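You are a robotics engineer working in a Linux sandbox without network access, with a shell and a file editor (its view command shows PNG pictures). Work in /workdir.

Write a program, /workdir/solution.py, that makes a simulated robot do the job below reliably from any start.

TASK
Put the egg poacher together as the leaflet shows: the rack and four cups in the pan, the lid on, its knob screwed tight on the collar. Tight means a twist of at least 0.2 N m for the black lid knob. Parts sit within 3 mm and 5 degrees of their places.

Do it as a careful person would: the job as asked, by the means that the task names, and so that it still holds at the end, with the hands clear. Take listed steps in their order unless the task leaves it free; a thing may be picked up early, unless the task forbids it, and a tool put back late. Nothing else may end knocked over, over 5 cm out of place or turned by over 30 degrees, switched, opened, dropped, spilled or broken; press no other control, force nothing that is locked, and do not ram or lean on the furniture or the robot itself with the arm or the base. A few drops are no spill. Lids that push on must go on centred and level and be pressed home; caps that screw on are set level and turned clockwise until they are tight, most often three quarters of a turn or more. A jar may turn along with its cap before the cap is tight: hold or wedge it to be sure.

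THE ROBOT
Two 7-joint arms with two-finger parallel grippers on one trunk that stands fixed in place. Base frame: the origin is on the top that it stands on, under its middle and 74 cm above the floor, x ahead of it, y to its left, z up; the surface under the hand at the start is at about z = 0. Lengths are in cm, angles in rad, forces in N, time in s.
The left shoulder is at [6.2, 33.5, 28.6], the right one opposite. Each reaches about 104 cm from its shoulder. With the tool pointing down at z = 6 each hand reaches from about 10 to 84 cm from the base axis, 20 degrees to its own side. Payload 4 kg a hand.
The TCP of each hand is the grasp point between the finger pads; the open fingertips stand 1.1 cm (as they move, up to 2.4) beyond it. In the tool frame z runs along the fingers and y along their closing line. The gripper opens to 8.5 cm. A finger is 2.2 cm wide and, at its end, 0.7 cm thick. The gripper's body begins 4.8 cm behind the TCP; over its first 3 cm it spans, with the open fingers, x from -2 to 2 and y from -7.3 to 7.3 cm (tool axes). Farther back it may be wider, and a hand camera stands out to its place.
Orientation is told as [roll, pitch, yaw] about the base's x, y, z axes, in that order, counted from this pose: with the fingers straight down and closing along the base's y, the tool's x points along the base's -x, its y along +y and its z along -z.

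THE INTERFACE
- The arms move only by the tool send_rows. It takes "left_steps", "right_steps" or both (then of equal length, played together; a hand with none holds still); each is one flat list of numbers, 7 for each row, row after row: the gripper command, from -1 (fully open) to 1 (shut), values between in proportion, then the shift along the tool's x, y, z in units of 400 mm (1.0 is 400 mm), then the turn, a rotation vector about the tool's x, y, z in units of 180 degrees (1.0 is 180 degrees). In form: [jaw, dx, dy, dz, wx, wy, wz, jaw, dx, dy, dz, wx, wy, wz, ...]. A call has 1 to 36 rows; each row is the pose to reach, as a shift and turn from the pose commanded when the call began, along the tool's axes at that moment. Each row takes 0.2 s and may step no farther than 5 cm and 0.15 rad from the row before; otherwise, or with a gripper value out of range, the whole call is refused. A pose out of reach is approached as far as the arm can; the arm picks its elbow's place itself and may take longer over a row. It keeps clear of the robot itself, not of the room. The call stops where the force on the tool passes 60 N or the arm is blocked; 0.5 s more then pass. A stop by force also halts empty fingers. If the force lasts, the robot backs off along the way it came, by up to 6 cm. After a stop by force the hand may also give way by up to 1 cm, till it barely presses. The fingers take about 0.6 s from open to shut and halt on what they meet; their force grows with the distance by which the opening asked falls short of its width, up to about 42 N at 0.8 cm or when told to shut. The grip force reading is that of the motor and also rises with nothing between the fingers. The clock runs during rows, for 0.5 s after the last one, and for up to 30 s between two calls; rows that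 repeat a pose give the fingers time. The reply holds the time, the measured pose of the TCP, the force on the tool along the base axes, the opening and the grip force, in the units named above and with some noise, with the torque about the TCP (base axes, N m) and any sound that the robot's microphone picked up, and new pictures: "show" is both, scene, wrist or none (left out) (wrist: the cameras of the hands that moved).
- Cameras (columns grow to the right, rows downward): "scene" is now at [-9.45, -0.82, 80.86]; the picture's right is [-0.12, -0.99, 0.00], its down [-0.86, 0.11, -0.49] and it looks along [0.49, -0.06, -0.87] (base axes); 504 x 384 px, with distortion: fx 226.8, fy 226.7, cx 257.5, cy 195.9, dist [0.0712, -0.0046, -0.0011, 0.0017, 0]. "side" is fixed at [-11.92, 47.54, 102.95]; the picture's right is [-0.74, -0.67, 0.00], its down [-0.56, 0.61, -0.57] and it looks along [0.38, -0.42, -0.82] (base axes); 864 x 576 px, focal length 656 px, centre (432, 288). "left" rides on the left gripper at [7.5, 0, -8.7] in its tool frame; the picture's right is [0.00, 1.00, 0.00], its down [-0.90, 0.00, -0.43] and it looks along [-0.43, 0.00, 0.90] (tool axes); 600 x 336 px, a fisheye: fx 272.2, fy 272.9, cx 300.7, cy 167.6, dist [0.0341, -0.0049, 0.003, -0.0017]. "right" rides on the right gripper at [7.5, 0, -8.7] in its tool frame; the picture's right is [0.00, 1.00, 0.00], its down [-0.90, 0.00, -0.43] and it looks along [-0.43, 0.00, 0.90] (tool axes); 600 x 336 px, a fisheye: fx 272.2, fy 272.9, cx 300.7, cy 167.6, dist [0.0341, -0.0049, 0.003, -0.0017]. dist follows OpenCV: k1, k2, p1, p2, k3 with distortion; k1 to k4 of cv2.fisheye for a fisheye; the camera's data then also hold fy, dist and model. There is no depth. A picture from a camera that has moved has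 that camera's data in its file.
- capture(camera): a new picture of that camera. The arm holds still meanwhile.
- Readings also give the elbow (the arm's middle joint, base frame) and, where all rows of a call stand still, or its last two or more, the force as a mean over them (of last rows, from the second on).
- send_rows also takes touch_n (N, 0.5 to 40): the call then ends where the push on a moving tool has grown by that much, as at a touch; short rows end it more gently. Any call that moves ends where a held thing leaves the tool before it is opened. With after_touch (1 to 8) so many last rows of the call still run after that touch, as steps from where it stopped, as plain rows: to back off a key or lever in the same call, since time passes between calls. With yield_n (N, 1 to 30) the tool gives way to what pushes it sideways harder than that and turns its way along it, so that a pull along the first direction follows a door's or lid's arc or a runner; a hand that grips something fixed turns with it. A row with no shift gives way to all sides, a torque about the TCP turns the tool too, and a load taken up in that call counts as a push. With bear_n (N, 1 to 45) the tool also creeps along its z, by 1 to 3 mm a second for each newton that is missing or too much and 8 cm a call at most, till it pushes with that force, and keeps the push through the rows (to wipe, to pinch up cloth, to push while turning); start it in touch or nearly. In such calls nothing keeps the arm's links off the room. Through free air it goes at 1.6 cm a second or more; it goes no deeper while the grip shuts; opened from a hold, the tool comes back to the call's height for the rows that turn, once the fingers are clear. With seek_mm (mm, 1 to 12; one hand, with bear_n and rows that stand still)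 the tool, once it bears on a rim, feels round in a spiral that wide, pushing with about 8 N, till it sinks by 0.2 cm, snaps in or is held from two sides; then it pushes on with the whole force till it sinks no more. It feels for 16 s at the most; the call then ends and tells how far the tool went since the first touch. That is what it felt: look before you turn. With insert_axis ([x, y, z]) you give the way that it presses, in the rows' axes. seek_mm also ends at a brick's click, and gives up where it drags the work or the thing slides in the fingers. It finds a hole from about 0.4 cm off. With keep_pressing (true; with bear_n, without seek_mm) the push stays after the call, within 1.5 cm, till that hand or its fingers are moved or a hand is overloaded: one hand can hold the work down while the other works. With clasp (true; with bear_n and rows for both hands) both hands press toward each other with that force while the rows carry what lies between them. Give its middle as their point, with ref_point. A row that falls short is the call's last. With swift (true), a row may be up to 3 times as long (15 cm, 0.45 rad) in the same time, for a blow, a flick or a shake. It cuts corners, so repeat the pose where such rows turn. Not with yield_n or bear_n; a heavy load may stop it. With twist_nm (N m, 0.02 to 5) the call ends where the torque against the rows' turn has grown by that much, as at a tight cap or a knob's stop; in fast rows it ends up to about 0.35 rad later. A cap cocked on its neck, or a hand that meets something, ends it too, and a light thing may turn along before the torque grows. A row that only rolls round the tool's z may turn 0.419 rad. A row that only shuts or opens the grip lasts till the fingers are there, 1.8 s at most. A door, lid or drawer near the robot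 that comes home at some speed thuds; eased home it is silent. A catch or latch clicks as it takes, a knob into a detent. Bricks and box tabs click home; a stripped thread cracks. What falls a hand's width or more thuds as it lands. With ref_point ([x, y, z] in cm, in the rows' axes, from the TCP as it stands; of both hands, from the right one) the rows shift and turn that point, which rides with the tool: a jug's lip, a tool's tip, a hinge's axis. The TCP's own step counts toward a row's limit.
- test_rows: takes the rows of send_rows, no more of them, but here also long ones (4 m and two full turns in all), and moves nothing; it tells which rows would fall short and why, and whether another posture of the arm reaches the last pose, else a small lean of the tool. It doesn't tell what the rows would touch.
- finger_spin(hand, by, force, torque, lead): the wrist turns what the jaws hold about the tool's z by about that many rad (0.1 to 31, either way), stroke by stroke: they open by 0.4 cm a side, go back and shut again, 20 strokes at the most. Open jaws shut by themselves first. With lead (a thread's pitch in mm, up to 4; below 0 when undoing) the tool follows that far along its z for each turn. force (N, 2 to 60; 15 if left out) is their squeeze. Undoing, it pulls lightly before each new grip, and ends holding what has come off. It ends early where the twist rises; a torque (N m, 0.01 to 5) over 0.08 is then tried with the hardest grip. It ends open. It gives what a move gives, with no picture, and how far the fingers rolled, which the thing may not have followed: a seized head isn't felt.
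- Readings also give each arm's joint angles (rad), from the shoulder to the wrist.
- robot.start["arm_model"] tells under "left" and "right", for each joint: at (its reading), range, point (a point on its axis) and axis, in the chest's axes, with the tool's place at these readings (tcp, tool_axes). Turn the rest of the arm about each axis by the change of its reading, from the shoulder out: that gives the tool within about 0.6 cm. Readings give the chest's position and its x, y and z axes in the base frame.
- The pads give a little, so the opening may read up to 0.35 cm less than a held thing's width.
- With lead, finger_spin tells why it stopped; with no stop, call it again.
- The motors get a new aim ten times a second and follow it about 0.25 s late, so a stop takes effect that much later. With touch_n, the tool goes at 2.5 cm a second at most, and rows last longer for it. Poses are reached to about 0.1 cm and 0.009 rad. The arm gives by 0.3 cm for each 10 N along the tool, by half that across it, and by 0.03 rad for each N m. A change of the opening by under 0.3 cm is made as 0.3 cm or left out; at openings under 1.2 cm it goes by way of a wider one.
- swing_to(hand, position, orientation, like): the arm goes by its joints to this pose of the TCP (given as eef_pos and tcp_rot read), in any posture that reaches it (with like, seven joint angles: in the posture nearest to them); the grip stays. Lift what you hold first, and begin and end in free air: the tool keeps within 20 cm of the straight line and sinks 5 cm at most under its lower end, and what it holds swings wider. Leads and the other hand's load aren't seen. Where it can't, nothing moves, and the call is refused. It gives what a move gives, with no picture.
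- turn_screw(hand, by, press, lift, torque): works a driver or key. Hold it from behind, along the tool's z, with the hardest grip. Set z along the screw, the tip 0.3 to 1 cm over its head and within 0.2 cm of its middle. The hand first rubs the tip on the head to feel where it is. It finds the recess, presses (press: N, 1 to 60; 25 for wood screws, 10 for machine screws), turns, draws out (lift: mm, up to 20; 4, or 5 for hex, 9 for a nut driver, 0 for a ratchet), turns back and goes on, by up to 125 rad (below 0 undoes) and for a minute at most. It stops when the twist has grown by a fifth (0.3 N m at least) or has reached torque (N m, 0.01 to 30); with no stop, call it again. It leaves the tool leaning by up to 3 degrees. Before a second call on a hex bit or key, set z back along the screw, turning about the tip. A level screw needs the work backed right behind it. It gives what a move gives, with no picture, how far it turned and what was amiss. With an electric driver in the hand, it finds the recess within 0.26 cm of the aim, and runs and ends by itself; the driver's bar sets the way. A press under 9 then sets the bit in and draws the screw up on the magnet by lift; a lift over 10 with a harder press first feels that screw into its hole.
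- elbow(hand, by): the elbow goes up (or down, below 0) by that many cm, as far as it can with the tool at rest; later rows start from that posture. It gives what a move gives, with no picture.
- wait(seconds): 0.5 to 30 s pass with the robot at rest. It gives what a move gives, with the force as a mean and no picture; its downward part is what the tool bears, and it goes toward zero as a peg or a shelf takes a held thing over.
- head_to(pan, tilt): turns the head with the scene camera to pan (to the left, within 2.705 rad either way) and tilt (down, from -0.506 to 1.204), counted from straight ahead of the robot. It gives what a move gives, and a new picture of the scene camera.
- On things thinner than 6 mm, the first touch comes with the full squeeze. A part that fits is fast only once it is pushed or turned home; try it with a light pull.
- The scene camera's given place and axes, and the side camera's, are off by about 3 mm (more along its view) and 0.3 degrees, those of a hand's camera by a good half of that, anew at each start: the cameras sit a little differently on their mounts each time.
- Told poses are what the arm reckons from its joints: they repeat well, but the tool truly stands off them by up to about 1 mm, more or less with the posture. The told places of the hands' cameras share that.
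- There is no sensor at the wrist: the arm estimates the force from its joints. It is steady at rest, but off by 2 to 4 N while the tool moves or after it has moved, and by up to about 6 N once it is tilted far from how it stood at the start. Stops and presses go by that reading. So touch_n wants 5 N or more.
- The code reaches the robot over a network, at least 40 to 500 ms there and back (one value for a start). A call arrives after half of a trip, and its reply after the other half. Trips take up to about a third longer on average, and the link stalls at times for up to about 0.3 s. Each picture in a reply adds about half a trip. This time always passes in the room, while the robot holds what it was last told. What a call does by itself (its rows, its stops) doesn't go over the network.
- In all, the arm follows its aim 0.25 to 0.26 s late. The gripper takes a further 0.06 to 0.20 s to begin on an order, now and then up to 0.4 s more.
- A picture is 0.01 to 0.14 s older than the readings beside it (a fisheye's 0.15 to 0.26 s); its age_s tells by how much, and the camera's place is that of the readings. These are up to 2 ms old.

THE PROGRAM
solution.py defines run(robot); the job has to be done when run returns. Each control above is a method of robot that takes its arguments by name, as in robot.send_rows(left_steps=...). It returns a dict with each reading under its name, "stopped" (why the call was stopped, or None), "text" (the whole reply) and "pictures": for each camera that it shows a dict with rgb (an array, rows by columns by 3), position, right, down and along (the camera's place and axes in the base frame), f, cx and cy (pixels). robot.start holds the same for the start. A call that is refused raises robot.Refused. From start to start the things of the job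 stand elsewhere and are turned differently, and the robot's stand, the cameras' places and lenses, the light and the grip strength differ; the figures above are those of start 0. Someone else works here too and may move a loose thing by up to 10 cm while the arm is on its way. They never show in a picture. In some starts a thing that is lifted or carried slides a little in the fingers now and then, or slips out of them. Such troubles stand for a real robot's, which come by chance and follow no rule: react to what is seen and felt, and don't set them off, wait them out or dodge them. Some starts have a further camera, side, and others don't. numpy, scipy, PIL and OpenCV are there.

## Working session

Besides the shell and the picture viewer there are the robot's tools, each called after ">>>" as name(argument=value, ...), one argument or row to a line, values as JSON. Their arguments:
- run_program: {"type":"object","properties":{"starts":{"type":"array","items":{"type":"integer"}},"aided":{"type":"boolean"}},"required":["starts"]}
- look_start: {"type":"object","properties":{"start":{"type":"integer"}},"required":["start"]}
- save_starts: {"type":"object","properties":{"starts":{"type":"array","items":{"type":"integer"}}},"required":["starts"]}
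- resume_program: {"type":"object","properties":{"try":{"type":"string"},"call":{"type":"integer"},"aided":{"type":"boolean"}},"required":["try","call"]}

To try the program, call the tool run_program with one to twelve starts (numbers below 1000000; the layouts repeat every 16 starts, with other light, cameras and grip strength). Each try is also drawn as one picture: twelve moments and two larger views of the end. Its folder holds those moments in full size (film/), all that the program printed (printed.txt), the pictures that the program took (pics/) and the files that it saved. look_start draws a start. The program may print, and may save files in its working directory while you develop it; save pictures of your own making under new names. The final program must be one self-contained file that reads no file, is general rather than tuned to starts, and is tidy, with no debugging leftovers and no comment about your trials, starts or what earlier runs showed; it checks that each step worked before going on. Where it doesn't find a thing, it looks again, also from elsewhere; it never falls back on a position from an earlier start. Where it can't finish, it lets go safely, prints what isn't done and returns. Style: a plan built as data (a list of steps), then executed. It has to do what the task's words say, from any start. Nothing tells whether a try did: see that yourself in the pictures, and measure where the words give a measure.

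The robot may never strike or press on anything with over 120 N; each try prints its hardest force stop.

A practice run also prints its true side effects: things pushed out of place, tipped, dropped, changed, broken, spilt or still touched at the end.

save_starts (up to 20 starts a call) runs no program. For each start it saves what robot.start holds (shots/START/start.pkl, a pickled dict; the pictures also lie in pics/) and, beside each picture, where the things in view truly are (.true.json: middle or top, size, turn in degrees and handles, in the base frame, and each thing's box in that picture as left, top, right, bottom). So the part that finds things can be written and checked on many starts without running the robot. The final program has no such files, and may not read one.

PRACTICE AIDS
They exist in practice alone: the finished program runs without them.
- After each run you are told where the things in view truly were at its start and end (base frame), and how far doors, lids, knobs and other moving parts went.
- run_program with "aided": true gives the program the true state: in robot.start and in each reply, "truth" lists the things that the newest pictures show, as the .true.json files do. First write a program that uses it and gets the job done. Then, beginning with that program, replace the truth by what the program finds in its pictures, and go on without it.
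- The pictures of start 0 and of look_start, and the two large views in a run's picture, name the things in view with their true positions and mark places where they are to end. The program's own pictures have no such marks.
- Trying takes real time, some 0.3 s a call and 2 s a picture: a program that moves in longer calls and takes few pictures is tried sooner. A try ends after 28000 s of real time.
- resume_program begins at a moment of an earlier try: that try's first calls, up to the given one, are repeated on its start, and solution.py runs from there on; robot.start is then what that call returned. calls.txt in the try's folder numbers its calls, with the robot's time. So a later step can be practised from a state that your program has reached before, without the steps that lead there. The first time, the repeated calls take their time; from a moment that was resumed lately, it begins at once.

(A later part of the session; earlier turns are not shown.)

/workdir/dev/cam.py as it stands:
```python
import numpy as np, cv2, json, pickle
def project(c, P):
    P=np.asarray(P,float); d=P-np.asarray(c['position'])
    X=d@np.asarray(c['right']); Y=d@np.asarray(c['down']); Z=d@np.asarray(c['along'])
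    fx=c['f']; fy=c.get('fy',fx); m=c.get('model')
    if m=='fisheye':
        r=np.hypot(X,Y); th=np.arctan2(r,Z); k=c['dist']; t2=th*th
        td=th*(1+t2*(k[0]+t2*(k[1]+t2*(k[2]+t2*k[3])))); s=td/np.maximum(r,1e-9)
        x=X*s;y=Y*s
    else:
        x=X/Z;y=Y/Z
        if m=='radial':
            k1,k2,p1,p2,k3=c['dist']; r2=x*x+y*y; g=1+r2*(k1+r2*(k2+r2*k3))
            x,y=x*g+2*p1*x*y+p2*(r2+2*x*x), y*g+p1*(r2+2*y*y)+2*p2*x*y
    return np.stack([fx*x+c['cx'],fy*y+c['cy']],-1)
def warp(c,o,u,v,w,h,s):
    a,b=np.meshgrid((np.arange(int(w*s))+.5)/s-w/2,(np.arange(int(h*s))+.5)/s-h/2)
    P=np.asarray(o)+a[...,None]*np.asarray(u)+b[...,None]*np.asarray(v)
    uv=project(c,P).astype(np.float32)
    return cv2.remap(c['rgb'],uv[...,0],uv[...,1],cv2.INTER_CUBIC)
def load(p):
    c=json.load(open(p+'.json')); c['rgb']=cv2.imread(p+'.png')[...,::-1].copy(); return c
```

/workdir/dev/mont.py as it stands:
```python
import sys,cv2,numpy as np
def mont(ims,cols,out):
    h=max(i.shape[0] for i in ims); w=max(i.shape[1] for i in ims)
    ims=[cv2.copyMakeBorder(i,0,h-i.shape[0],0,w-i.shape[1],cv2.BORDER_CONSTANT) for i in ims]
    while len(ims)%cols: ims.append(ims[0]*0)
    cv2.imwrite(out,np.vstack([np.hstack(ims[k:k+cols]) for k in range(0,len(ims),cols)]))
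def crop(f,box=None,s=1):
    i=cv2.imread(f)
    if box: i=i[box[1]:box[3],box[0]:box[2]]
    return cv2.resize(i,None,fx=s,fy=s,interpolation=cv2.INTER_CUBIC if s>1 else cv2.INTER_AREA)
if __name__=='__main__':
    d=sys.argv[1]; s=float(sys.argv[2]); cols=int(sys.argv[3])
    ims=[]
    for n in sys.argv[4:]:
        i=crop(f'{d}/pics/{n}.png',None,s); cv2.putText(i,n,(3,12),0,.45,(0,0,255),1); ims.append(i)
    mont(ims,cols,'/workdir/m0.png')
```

```bash
cd /workdir
mkdir -p src; cat > src/a_head.py <<'E'
"""Puts the egg poacher together: rack, four cups, lid, collar and knob, in the leaflet's order.

Lengths are in cm, angles in rad, forces in N; places are in the robot's base frame.
"""
from dataclasses import dataclass, field, replace

import cv2
import numpy as np
from scipy import ndimage
from scipy.spatial.transform import Rotation

UP = np.array([0.0, 0.0, 1.0])
TOOL_DOWN = np.diag([-1.0, 1.0, -1.0])
HANDS = ("left", "right")


class Setback(Exception):
    """Something did not go as meant; the step may look again and try anew."""


# ---------------------------------------------------------------- geometry

def unit(v):
    return v / np.maximum(np.linalg.norm(v, axis=-1, keepdims=True), 1e-9)


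def dot(a, b):
    return (a * b).sum(-1)


def wrap(angle, period=2 * np.pi):
    return (angle + period / 2) % period - period / 2


def heading(angle):
    """The level unit vector (or vectors) at this angle."""
    return np.stack([np.cos(angle), np.sin(angle), np.zeros_like(angle)], -1)


def turn(vector):
    return Rotation.from_rotvec(vector).as_matrix()


def spin(angle):
    return turn(np.multiply.outer(angle, UP))


def tool_axes(yaw, pitch=0.0):
    """The tool pointing down, leaning by pitch about its closing line, then turned by yaw."""
    return spin(yaw) @ turn(np.multiply.outer(pitch, [0.0, 1.0, 0.0])) @ TOOL_DOWN


def apart(a, b):
    """Level distance between places."""
    return np.linalg.norm(np.asarray(a)[..., :2] - np.asarray(b)[..., :2], axis=-1)


@dataclass
class Pose:
    at: np.ndarray
    axes: np.ndarray = field(default_factory=lambda: np.eye(3))

    def __matmul__(self, other):
        return Pose(self.at + self.axes @ other.at, self.axes @ other.axes)

    def inverse(self):
        return Pose(-self.axes.T @ self.at, self.axes.T)

    def place(self, points):
        return np.asarray(points) @ self.axes.T + self.at

    def shifted(self, by):
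        return Pose(self.at + by, self.axes)

    @property
    def yaw(self):
        return np.arctan2(self.axes[1, 0], self.axes[0, 0])

    @property
    def tilt(self):
        return np.arccos(np.clip(self.axes[2, 2], -1, 1))


E
cat > dev/v0.py <<'E'
class View:
    def __init__(self, picture, mount=np.zeros(6)):
        self.picture = picture
        self.told = Pose(np.array(picture["position"], float), np.array([picture[k] for k in ("right", "down", "along")], float).T)
        self.remount(mount)
        self.rgb = np.asarray(picture["rgb"], np.float32)
        self.mat = self.mat_colour()
        share = self.rgb / self.mat
        self.grey = share.mean(2)
        self.steel = share[..., 0] - share[..., 2]
        soft = cv2.GaussianBlur(share, (0, 0), 0.8)
        self.warm = (soft[..., 0] - soft[..., 2]) / (soft[..., 0] + soft[..., 2] + 0.15)
    def remount(self, mount):
        self.eye = self.told @ Pose(mount[:3], turn(mount[3:]))
    def project(self, points):
        x, y, z = np.moveaxis((points - self.eye.at) @ self.eye.axes, -1, 0)
        camera = self.picture
        off_axis = np.arctan2(np.hypot(x, y), z)
        if camera.get("model") == "fisheye":
            scale = off_axis * np.polyval([*camera["dist"][::-1], 1], off_axis ** 2) / np.maximum(np.hypot(x, y), 1e-9)
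            x, y = x * scale, y * scale
        else:
            x, y = x / np.maximum(z, 1e-3), y / np.maximum(z, 1e-3)
            k1, k2, p1, p2, k3 = camera.get("dist", np.zeros(5))
            r2 = x * x + y * y
            scale = 1 + r2 * (k1 + r2 * (k2 + r2 * k3))
            x, y = (x * scale + 2 * p1 * x * y + p2 * (r2 + 2 * x * x), y * scale + p1 * (r2 + 2 * y * y) + 2 * p2 * x * y)
        u, v = camera["f"] * x + camera["cx"], camera.get("fy", camera["f"]) * y + camera["cy"]
        rows, columns = self.rgb.shape[:2]
        inside = (off_axis < 1.02) & (u > 1) & (u < columns - 2) & (v > 1) & (v < rows - 2)
        return u.astype(np.float32), v.astype(np.float32), inside
    def sample(self, image, points):
        u, v, inside = self.project(points)
        return cv2.remap(image, u, v, cv2.INTER_CUBIC, borderMode=cv2.BORDER_REPLICATE), inside
    def mat_colour(self):
        span = np.linspace(-1.3, 1.3, 70) * self.eye.at[2]
        points = np.stack([*np.meshgrid(self.eye.at[0] + span, self.eye.at[1] + span), np.zeros((70, 70))], -1)
        colours, inside = self.sample(cv2.GaussianBlur(self.rgb, (0, 0), 2), points)
        colours = colours[inside & (colours.max(-1) > 60) & (points[...,0]>-5)& (points[...,0]<75)]
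        blue = colours[:, 2] / (colours[:, 0] + 10)
        return np.median(colours[blue >= np.percentile(blue, 70)], axis=0)
E
cat > dev/t.py <<'E'
import sys; sys.path.insert(0,'dev')
from cam import load
from mont import mont
exec(open('src/a_head.py').read()); exec(open('dev/v0.py').read())
def polar(v,c,z,r0,r1,ch='rgb',s=70,n=500):
    a=np.linspace(0,2*np.pi,n); r=np.arange(r1,r0,-1/s)
    P=np.array([*c,z])+r[:,None,None]*heading(a)[None]
    im,ins=v.sample(getattr(v,ch),P)
    im=np.clip(im[...,::-1],0,255) if ch=='rgb' else np.repeat(np.clip(im*(500 if ch=='warm' else 250)+80,0,255)[...,None],3,2)
    im=(im*ins[...,None]).astype(np.uint8).copy()
    for x in np.arange(np.ceil(r0*2)/2,r1,.5):
        y=int((r1-x)*s); cv2.putText(im,str(x),(0,y),0,.35,(0,0,255),1)
        for k in range(30,n,30): cv2.circle(im,(k,y),1,(0,0,255),-1)
    return im
V=lambda r,n: View(load(f'runs/{r}/pics/{n}'))
if __name__=='__main__':
  ims=[]
  for v,c,z,r0,r1 in [(V('002_start8','010_left'),(35.6,-.1),5.6,8.5,11.5),(V('005_start24','023_left'),(35.6,-.1),5.6,8.5,11.5),(V('002_start8','034_right'),(43.8,-27.5),1,8.5,11.5),(V('005_start24','041_right'),(43.8,-27.5),1,8.5,11.5),(V('005_start24','052_right'),(35.6,-.1),5.9,8.5,11.5),(V('005_start40','052_right') if 0 else V('005_start24','055_right'),(35.6,-.1),5.9,8.5,11.5)]:
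    ims+=[polar(v,c,z,r0,r1,ch) for ch in('rgb','steel','warm')]
  mont(ims,3,'m0.png')
E
python3 dev/t.py
```

```text
(no output)
```

View /workdir/m0.png

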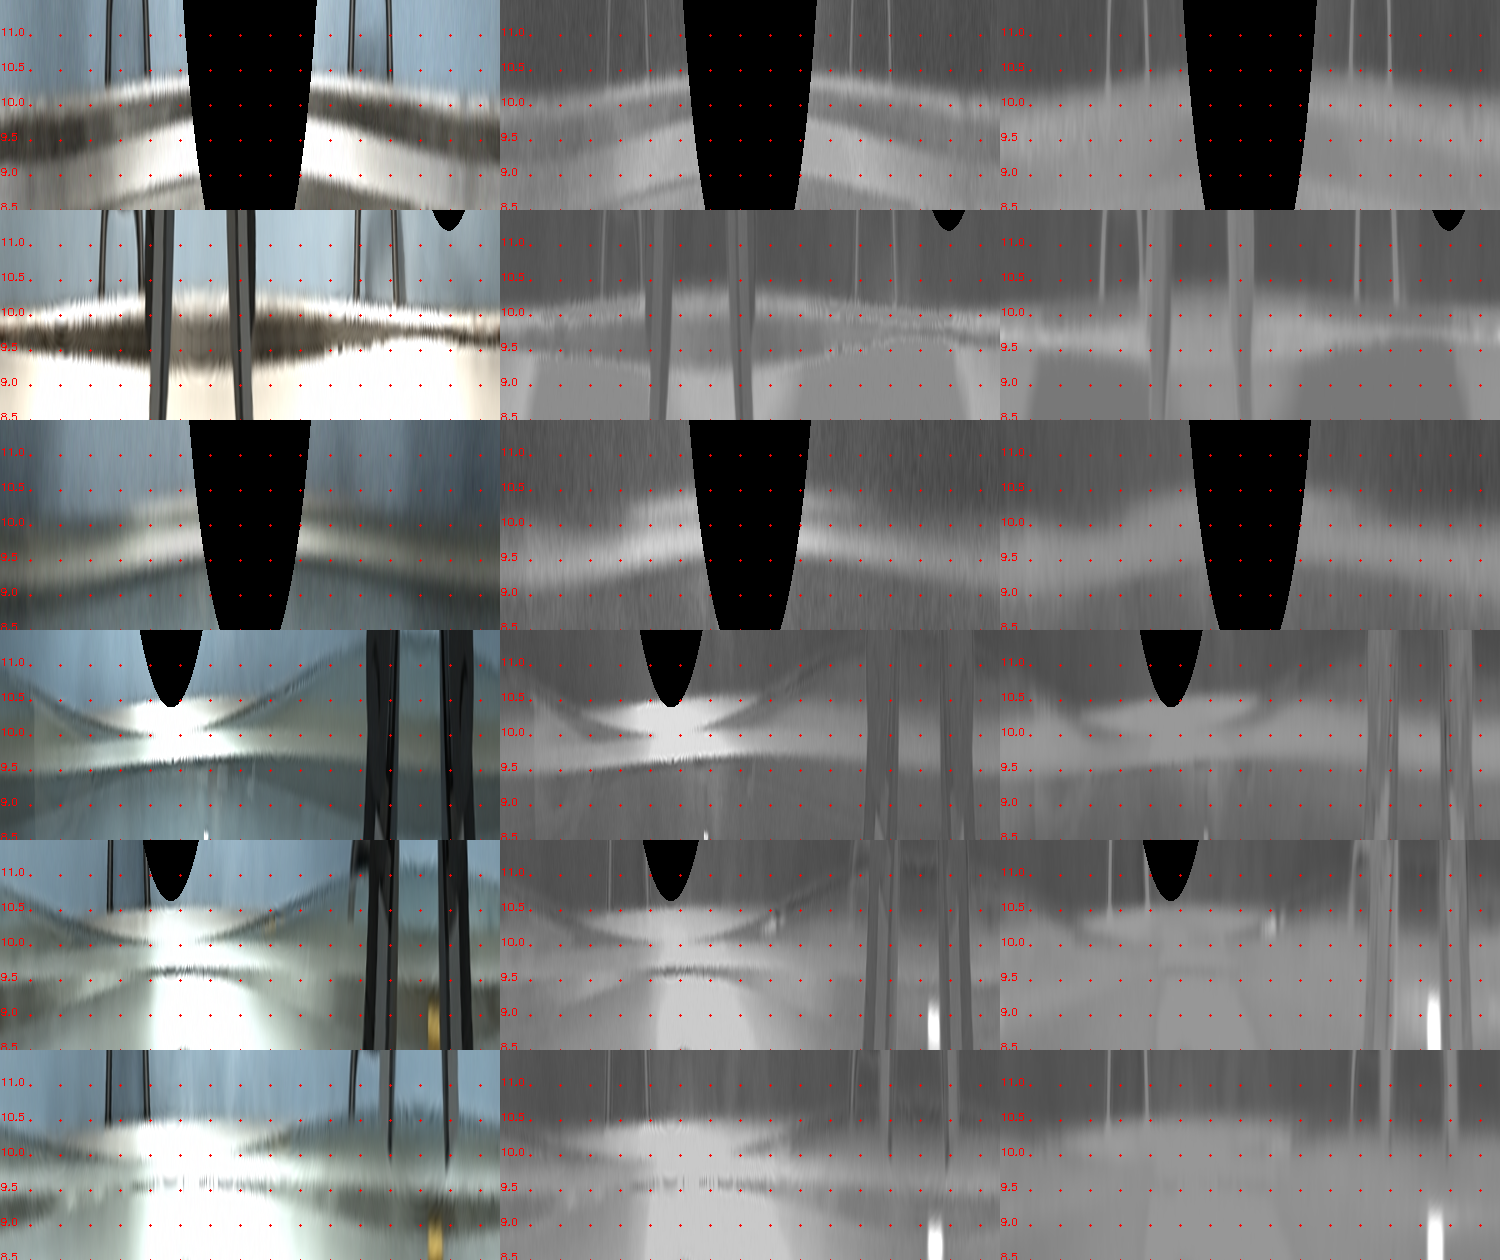

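```bash
cd /workdir; ls; cat src/a_head.py; cat dev/kin0.py; cat dev/v0.py; cat dev/lib0.py; cat dev/cam.py; cat dev/mont.py
```

```text
dev
m0.png
m1.png
pics
runs
shots
solution.py
src
start0
"""Puts the egg poacher together: rack, four cups, lid, collar and knob, in the leaflet's order.

Lengths are in cm, angles in rad, forces in N; places are in the robot's base frame.
"""
from dataclasses import dataclass, field, replace

import cv2
import numpy as np
from scipy import ndimage
from scipy.spatial.transform import Rotation

UP = np.array([0.0, 0.0, 1.0])
TOOL_DOWN = np.diag([-1.0, 1.0, -1.0])
HANDS = ("left", "right")


class Setback(Exception):
    """Something did not go as meant; the step may look again and try anew."""


# ---------------------------------------------------------------- geometry

def unit(v):
    return v / np.maximum(np.linalg.norm(v, axis=-1, keepdims=True), 1e-9)


def dot(a, b):
    return (a * b).sum(-1)


def wrap(angle, period=2 * np.pi):
    return (angle + period / 2) % period - period / 2


def heading(angle):
    """The level unit vector (or vectors) at this angle."""
    return np.stack([np.cos(angle), np.sin(angle), np.zeros_like(angle)], -1)


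def turn(vector):
    return Rotation.from_rotvec(vector).as_matrix()


def spin(angle):
    return turn(np.multiply.outer(angle, UP))


def tool_axes(yaw, pitch=0.0):
    """The tool pointing down, leaning by pitch about its closing line, then turned by yaw."""
    return spin(yaw) @ turn(np.multiply.outer(pitch, [0.0, 1.0, 0.0])) @ TOOL_DOWN


def apart(a, b):
    """Level distance between places."""
    return np.linalg.norm(np.asarray(a)[..., :2] - np.asarray(b)[..., :2], axis=-1)


@dataclass
class Pose:
    at: np.ndarray
    axes: np.ndarray = field(default_factory=lambda: np.eye(3))

    def __matmul__(self, other):
        return Pose(self.at + self.axes @ other.at, self.axes @ other.axes)

    def inverse(self):
        return Pose(-self.axes.T @ self.at, self.axes.T)

    def place(self, points):
        return np.asarray(points) @ self.axes.T + self.at

    def shifted(self, by):
        return Pose(self.at + by, self.axes)

    @property
    def yaw(self):
        return np.arctan2(self.axes[1, 0], self.axes[0, 0])

    @property
    def tilt(self):
        return np.arccos(np.clip(self.axes[2, 2], -1, 1))


def unit(v):
    return v / np.linalg.norm(v, axis=-1, keepdims=True)
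def wrap(a):
    return (a + np.pi) % (2 * np.pi) - np.pi
class Arm:
    def __init__(self, model, chest, axes):
        frame = np.array(axes).T
        self.at = np.array(model["at"]); self.range = np.array(model["range"])
        self.points = np.array(model["point"]) @ frame.T + chest
        self.axes = unit(np.array(model["axis"]) @ frame.T)
        self.tcp = frame @ model["tcp"] + chest
        self.tool = frame @ Rot.from_matrix(np.array(model["tool_axes"]).T).as_matrix()
        self.shoulder = np.array([*self.points[0, :2], self.points[1, 2]])
        self.upper = np.linalg.norm(self.points[3] - self.points[1])
        self.fore = np.linalg.norm(self.points[5] - self.points[3])
        self.hand = np.linalg.norm(self.tcp - self.points[5])
    def forward(self, q):
        q = np.atleast_2d(q)
        R = np.broadcast_to(np.eye(3), (len(q), 3, 3)); t = np.zeros((len(q), 3))
        points, axes = [], []
        for i in range(7):
            point = R @ self.points[i] + t
            points.append(point); axes.append(R @ self.axes[i])
            R = R @ Rot.from_rotvec(np.outer(q[:, i] - self.at[i], self.axes[i])).as_matrix()
            t = point - R @ self.points[i]
        return R @ self.tcp + t, R @ self.tool, np.stack(points, 1), np.stack(axes, 1)
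    def swivel(self,q):
        p,R,pts,ax=self.forward(q)
        line=unit(pts[:,5]-self.shoulder); side=unit(np.cross([0,0,1.],line)); up=np.cross(line,side)
        e=pts[:,3]-self.shoulder
        return np.arctan2((e*side).sum(1),(e*up).sum(1))
    def inverse(self, p, R, swivel):
        reach = p - self.hand * R[:, :, 2] - self.shoulder
        span = np.linalg.norm(reach, axis=1); line = reach / span[:, None]
        side = unit(np.cross([0, 0, 1.], line)); up = np.cross(line, side)
        normal = side * np.cos(swivel)[:, None] - up * np.sin(swivel)[:, None]
        bend = np.arccos(np.clip((span**2 - self.upper**2 - self.fore**2) / (2 * self.upper * self.fore), -1, .99))
        rise = np.arctan2(self.fore * np.sin(bend), self.upper + self.fore * np.cos(bend))
        elbow = line * np.cos(rise)[:, None] + np.cross(line, normal) * np.sin(rise)[:, None]
        q = np.zeros((len(p), 7))
        q[:, 0] = np.arctan2(elbow[:, 1], elbow[:, 0]) * np.sign(self.axes[0, 2])
        q[:, 1] = np.arccos(elbow[:, 2]); q[:, 3] = bend
        def turn(i, a, b, axes):
            return np.arctan2((np.cross(a, b) * axes[:, i]).sum(1), (a * b).sum(1) - (a * axes[:, i]).sum(1) * (b * axes[:, i]).sum(1))
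        _, _, pts, axes = self.forward(q)
        q[:, 2] = turn(2, axes[:, 3] * np.sign((axes[:, 3] * np.cross(pts[:,3]-pts[:,1], pts[:,5]-pts[:,3])).sum(1))[:, None], np.cross(elbow, line), axes)
        q[:, 5] = 1.0
        _, Q, pts, axes = self.forward(q)
        q[:, 4] = turn(4, Q[:, :, 2], R[:, :, 2], axes)
        q[:, 5] = np.arccos(np.clip((unit(pts[:, 5] - pts[:, 4]) * R[:, :, 2]).sum(1), -1, 1))
        _, Q, _, axes = self.forward(q)
        q[:, 6] = turn(6, Q[:, :, 0], R[:, :, 0], axes)
        for _ in range(5):
            at, Q, pts, axes = self.forward(q)
            miss = np.hstack([(p - at) / 30, Rot.from_matrix(R @ Q.transpose(0, 2, 1)).as_rotvec()])
            J = np.concatenate([np.cross(axes, at[:, None] - pts) / 30, axes], 2).transpose(0, 2, 1)
            q += (J.transpose(0, 2, 1) @ np.linalg.solve(J @ J.transpose(0, 2, 1) + 1e-4 * np.eye(6), miss[..., None]))[..., 0]
        return wrap(q), np.linalg.norm(miss, axis=1) < 0.003
class View:
    def __init__(self, picture, mount=np.zeros(6)):
        self.picture = picture
        self.told = Pose(np.array(picture["position"], float), np.array([picture[k] for k in ("right", "down", "along")], float).T)
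        self.remount(mount)
        self.rgb = np.asarray(picture["rgb"], np.float32)
        self.mat = self.mat_colour()
        share = self.rgb / self.mat
        self.grey = share.mean(2)
        self.steel = share[..., 0] - share[..., 2]
        soft = cv2.GaussianBlur(share, (0, 0), 0.8)
        self.warm = (soft[..., 0] - soft[..., 2]) / (soft[..., 0] + soft[..., 2] + 0.15)
    def remount(self, mount):
        self.eye = self.told @ Pose(mount[:3], turn(mount[3:]))
    def project(self, points):
        x, y, z = np.moveaxis((points - self.eye.at) @ self.eye.axes, -1, 0)
        camera = self.picture
        off_axis = np.arctan2(np.hypot(x, y), z)
        if camera.get("model") == "fisheye":
            scale = off_axis * np.polyval([*camera["dist"][::-1], 1], off_axis ** 2) / np.maximum(np.hypot(x, y), 1e-9)
            x, y = x * scale, y * scale
        else:
            x, y = x / np.maximum(z, 1e-3), y / np.maximum(z, 1e-3)
            k1, k2, p1, p2, k3 = camera.get("dist", np.zeros(5))
            r2 = x * x + y * y
            scale = 1 + r2 * (k1 + r2 * (k2 + r2 * k3))
            x, y = (x * scale + 2 * p1 * x * y + p2 * (r2 + 2 * x * x), y * scale + p1 * (r2 + 2 * y * y) + 2 * p2 * x * y)
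        u, v = camera["f"] * x + camera["cx"], camera.get("fy", camera["f"]) * y + camera["cy"]
        rows, columns = self.rgb.shape[:2]
        inside = (off_axis < 1.02) & (u > 1) & (u < columns - 2) & (v > 1) & (v < rows - 2)
        return u.astype(np.float32), v.astype(np.float32), inside
    def sample(self, image, points):
        u, v, inside = self.project(points)
        return cv2.remap(image, u, v, cv2.INTER_CUBIC, borderMode=cv2.BORDER_REPLICATE), inside
    def mat_colour(self):
        span = np.linspace(-1.3, 1.3, 70) * self.eye.at[2]
        points = np.stack([*np.meshgrid(self.eye.at[0] + span, self.eye.at[1] + span), np.zeros((70, 70))], -1)
        colours, inside = self.sample(cv2.GaussianBlur(self.rgb, (0, 0), 2), points)
        colours = colours[inside & (colours.max(-1) > 60) & (points[...,0]>-5)& (points[...,0]<75)]
        blue = colours[:, 2] / (colours[:, 0] + 10)
        return np.median(colours[blue >= np.percentile(blue, 70)], axis=0)
import numpy as np, json, pickle
from scipy.spatial.transform import Rotation as Rot
R0=np.diag([-1.,1,-1])
def rot(rpy): return Rot.from_euler('xyz',rpy).as_matrix()@R0
def rpy(R): return Rot.from_matrix(R@R0).as_euler('xyz')
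class Bot:
    def __init__(s,robot):
        s.r=robot; s.last=robot.start; s.jaw={'left':-1,'right':-1}; s.truth={}; s.note(robot.start)
    def note(s,r):
        for k,v in r.items():
            if k not in('pictures',): s.last={**s.last,k:v}
        return r
    def pose(s,h): return np.array(s.last[h+'_eef_pos']),rot(s.last[h+'_tcp_rot'])
    def rows(s,h,p,R,step=4.5,ang=0.14,jaw=None):
        p0,Ra=s.pose(h); d=Ra.T@(np.array(p)-p0); w=Rot.from_matrix(Ra.T@R).as_rotvec()
        n=max(1,int(np.ceil(max(np.linalg.norm(d)/step,np.linalg.norm(w)/ang))))
        j=s.jaw[h] if jaw is None else jaw
        return [[j,*(d*k/n/40),*(w*k/n/np.pi)] for k in range(1,n+1)]
    def send(s,h,rows,**kw):
        return s.note(s.r.send_rows(**{h+'_steps':[float(x) for r in rows for x in r]},**kw))
    def move(s,h,p,R,step=4.5,**kw):
        while True:
            rows=s.rows(h,p,R,step)
            r=s.send(h,rows[:36],**kw)
            if len(rows)<=36 or r['stopped']: break
        q,Q=s.pose(h)
        print(h,'move',np.round(p,2),'err',np.round(q-p,2),round(Rot.from_matrix(Q.T@R).magnitude(),3),r['stopped'],s.last[h+'_joint angles'],s.last[h+'_wrist_force'])
        return r
    def grip(s,h,j,n=1):
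        s.jaw[h]=j
        r=s.send(h,[[j,0,0,0,0,0,0]]*n)
        print(h,'grip',j,s.last[h+'_gripper_width'],s.last[h+'_grasp_force']); return r
    def snap(s,h): return s.note(s.r.capture(camera=h))['pictures'][h]
    def view(s,h,target,dist,tilt,yaw,aim=0.0):
        R=rot([0,-tilt,yaw])
        cam=np.array([7.5,0,-8.7]); a=np.arctan2(.43,.9)-aim; ax=np.array([-np.sin(a),0,np.cos(a)])
        p=np.array(target)-R@(cam+dist*ax)
        s.move(h,p,R); return s.snap(h)
import numpy as np, cv2, json, pickle
def project(c, P):
    P=np.asarray(P,float); d=P-np.asarray(c['position'])
    X=d@np.asarray(c['right']); Y=d@np.asarray(c['down']); Z=d@np.asarray(c['along'])
    fx=c['f']; fy=c.get('fy',fx); m=c.get('model')
    if m=='fisheye':
        r=np.hypot(X,Y); th=np.arctan2(r,Z); k=c['dist']; t2=th*th
        td=th*(1+t2*(k[0]+t2*(k[1]+t2*(k[2]+t2*k[3])))); s=td/np.maximum(r,1e-9)
        x=X*s;y=Y*s
    else:
        x=X/Z;y=Y/Z
        if m=='radial':
            k1,k2,p1,p2,k3=c['dist']; r2=x*x+y*y; g=1+r2*(k1+r2*(k2+r2*k3))
            x,y=x*g+2*p1*x*y+p2*(r2+2*x*x), y*g+p1*(r2+2*y*y)+2*p2*x*y
    return np.stack([fx*x+c['cx'],fy*y+c['cy']],-1)
def warp(c,o,u,v,w,h,s):
    a,b=np.meshgrid((np.arange(int(w*s))+.5)/s-w/2,(np.arange(int(h*s))+.5)/s-h/2)
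    P=np.asarray(o)+a[...,None]*np.asarray(u)+b[...,None]*np.asarray(v)
    uv=project(c,P).astype(np.float32)
    return cv2.remap(c['rgb'],uv[...,0],uv[...,1],cv2.INTER_CUBIC)
def load(p):
    c=json.load(open(p+'.json')); c['rgb']=cv2.imread(p+'.png')[...,::-1].copy(); return c
import sys,cv2,numpy as np
def mont(ims,cols,out):
    h=max(i.shape[0] for i in ims); w=max(i.shape[1] for i in ims)
    ims=[cv2.copyMakeBorder(i,0,h-i.shape[0],0,w-i.shape[1],cv2.BORDER_CONSTANT) for i in ims]
    while len(ims)%cols: ims.append(ims[0]*0)
    cv2.imwrite(out,np.vstack([np.hstack(ims[k:k+cols]) for k in range(0,len(ims),cols)]))
def crop(f,box=None,s=1):
    i=cv2.imread(f)
    if box: i=i[box[1]:box[3],box[0]:box[2]]
    return cv2.resize(i,None,fx=s,fy=s,interpolation=cv2.INTER_CUBIC if s>1 else cv2.INTER_AREA)
if __name__=='__main__':
    d=sys.argv[1]; s=float(sys.argv[2]); cols=int(sys.argv[3])
    ims=[]
    for n in sys.argv[4:]:
        i=crop(f'{d}/pics/{n}.png',None,s); cv2.putText(i,n,(3,12),0,.45,(0,0,255),1); ims.append(i)
    mont(ims,cols,'/workdir/m0.png')
```

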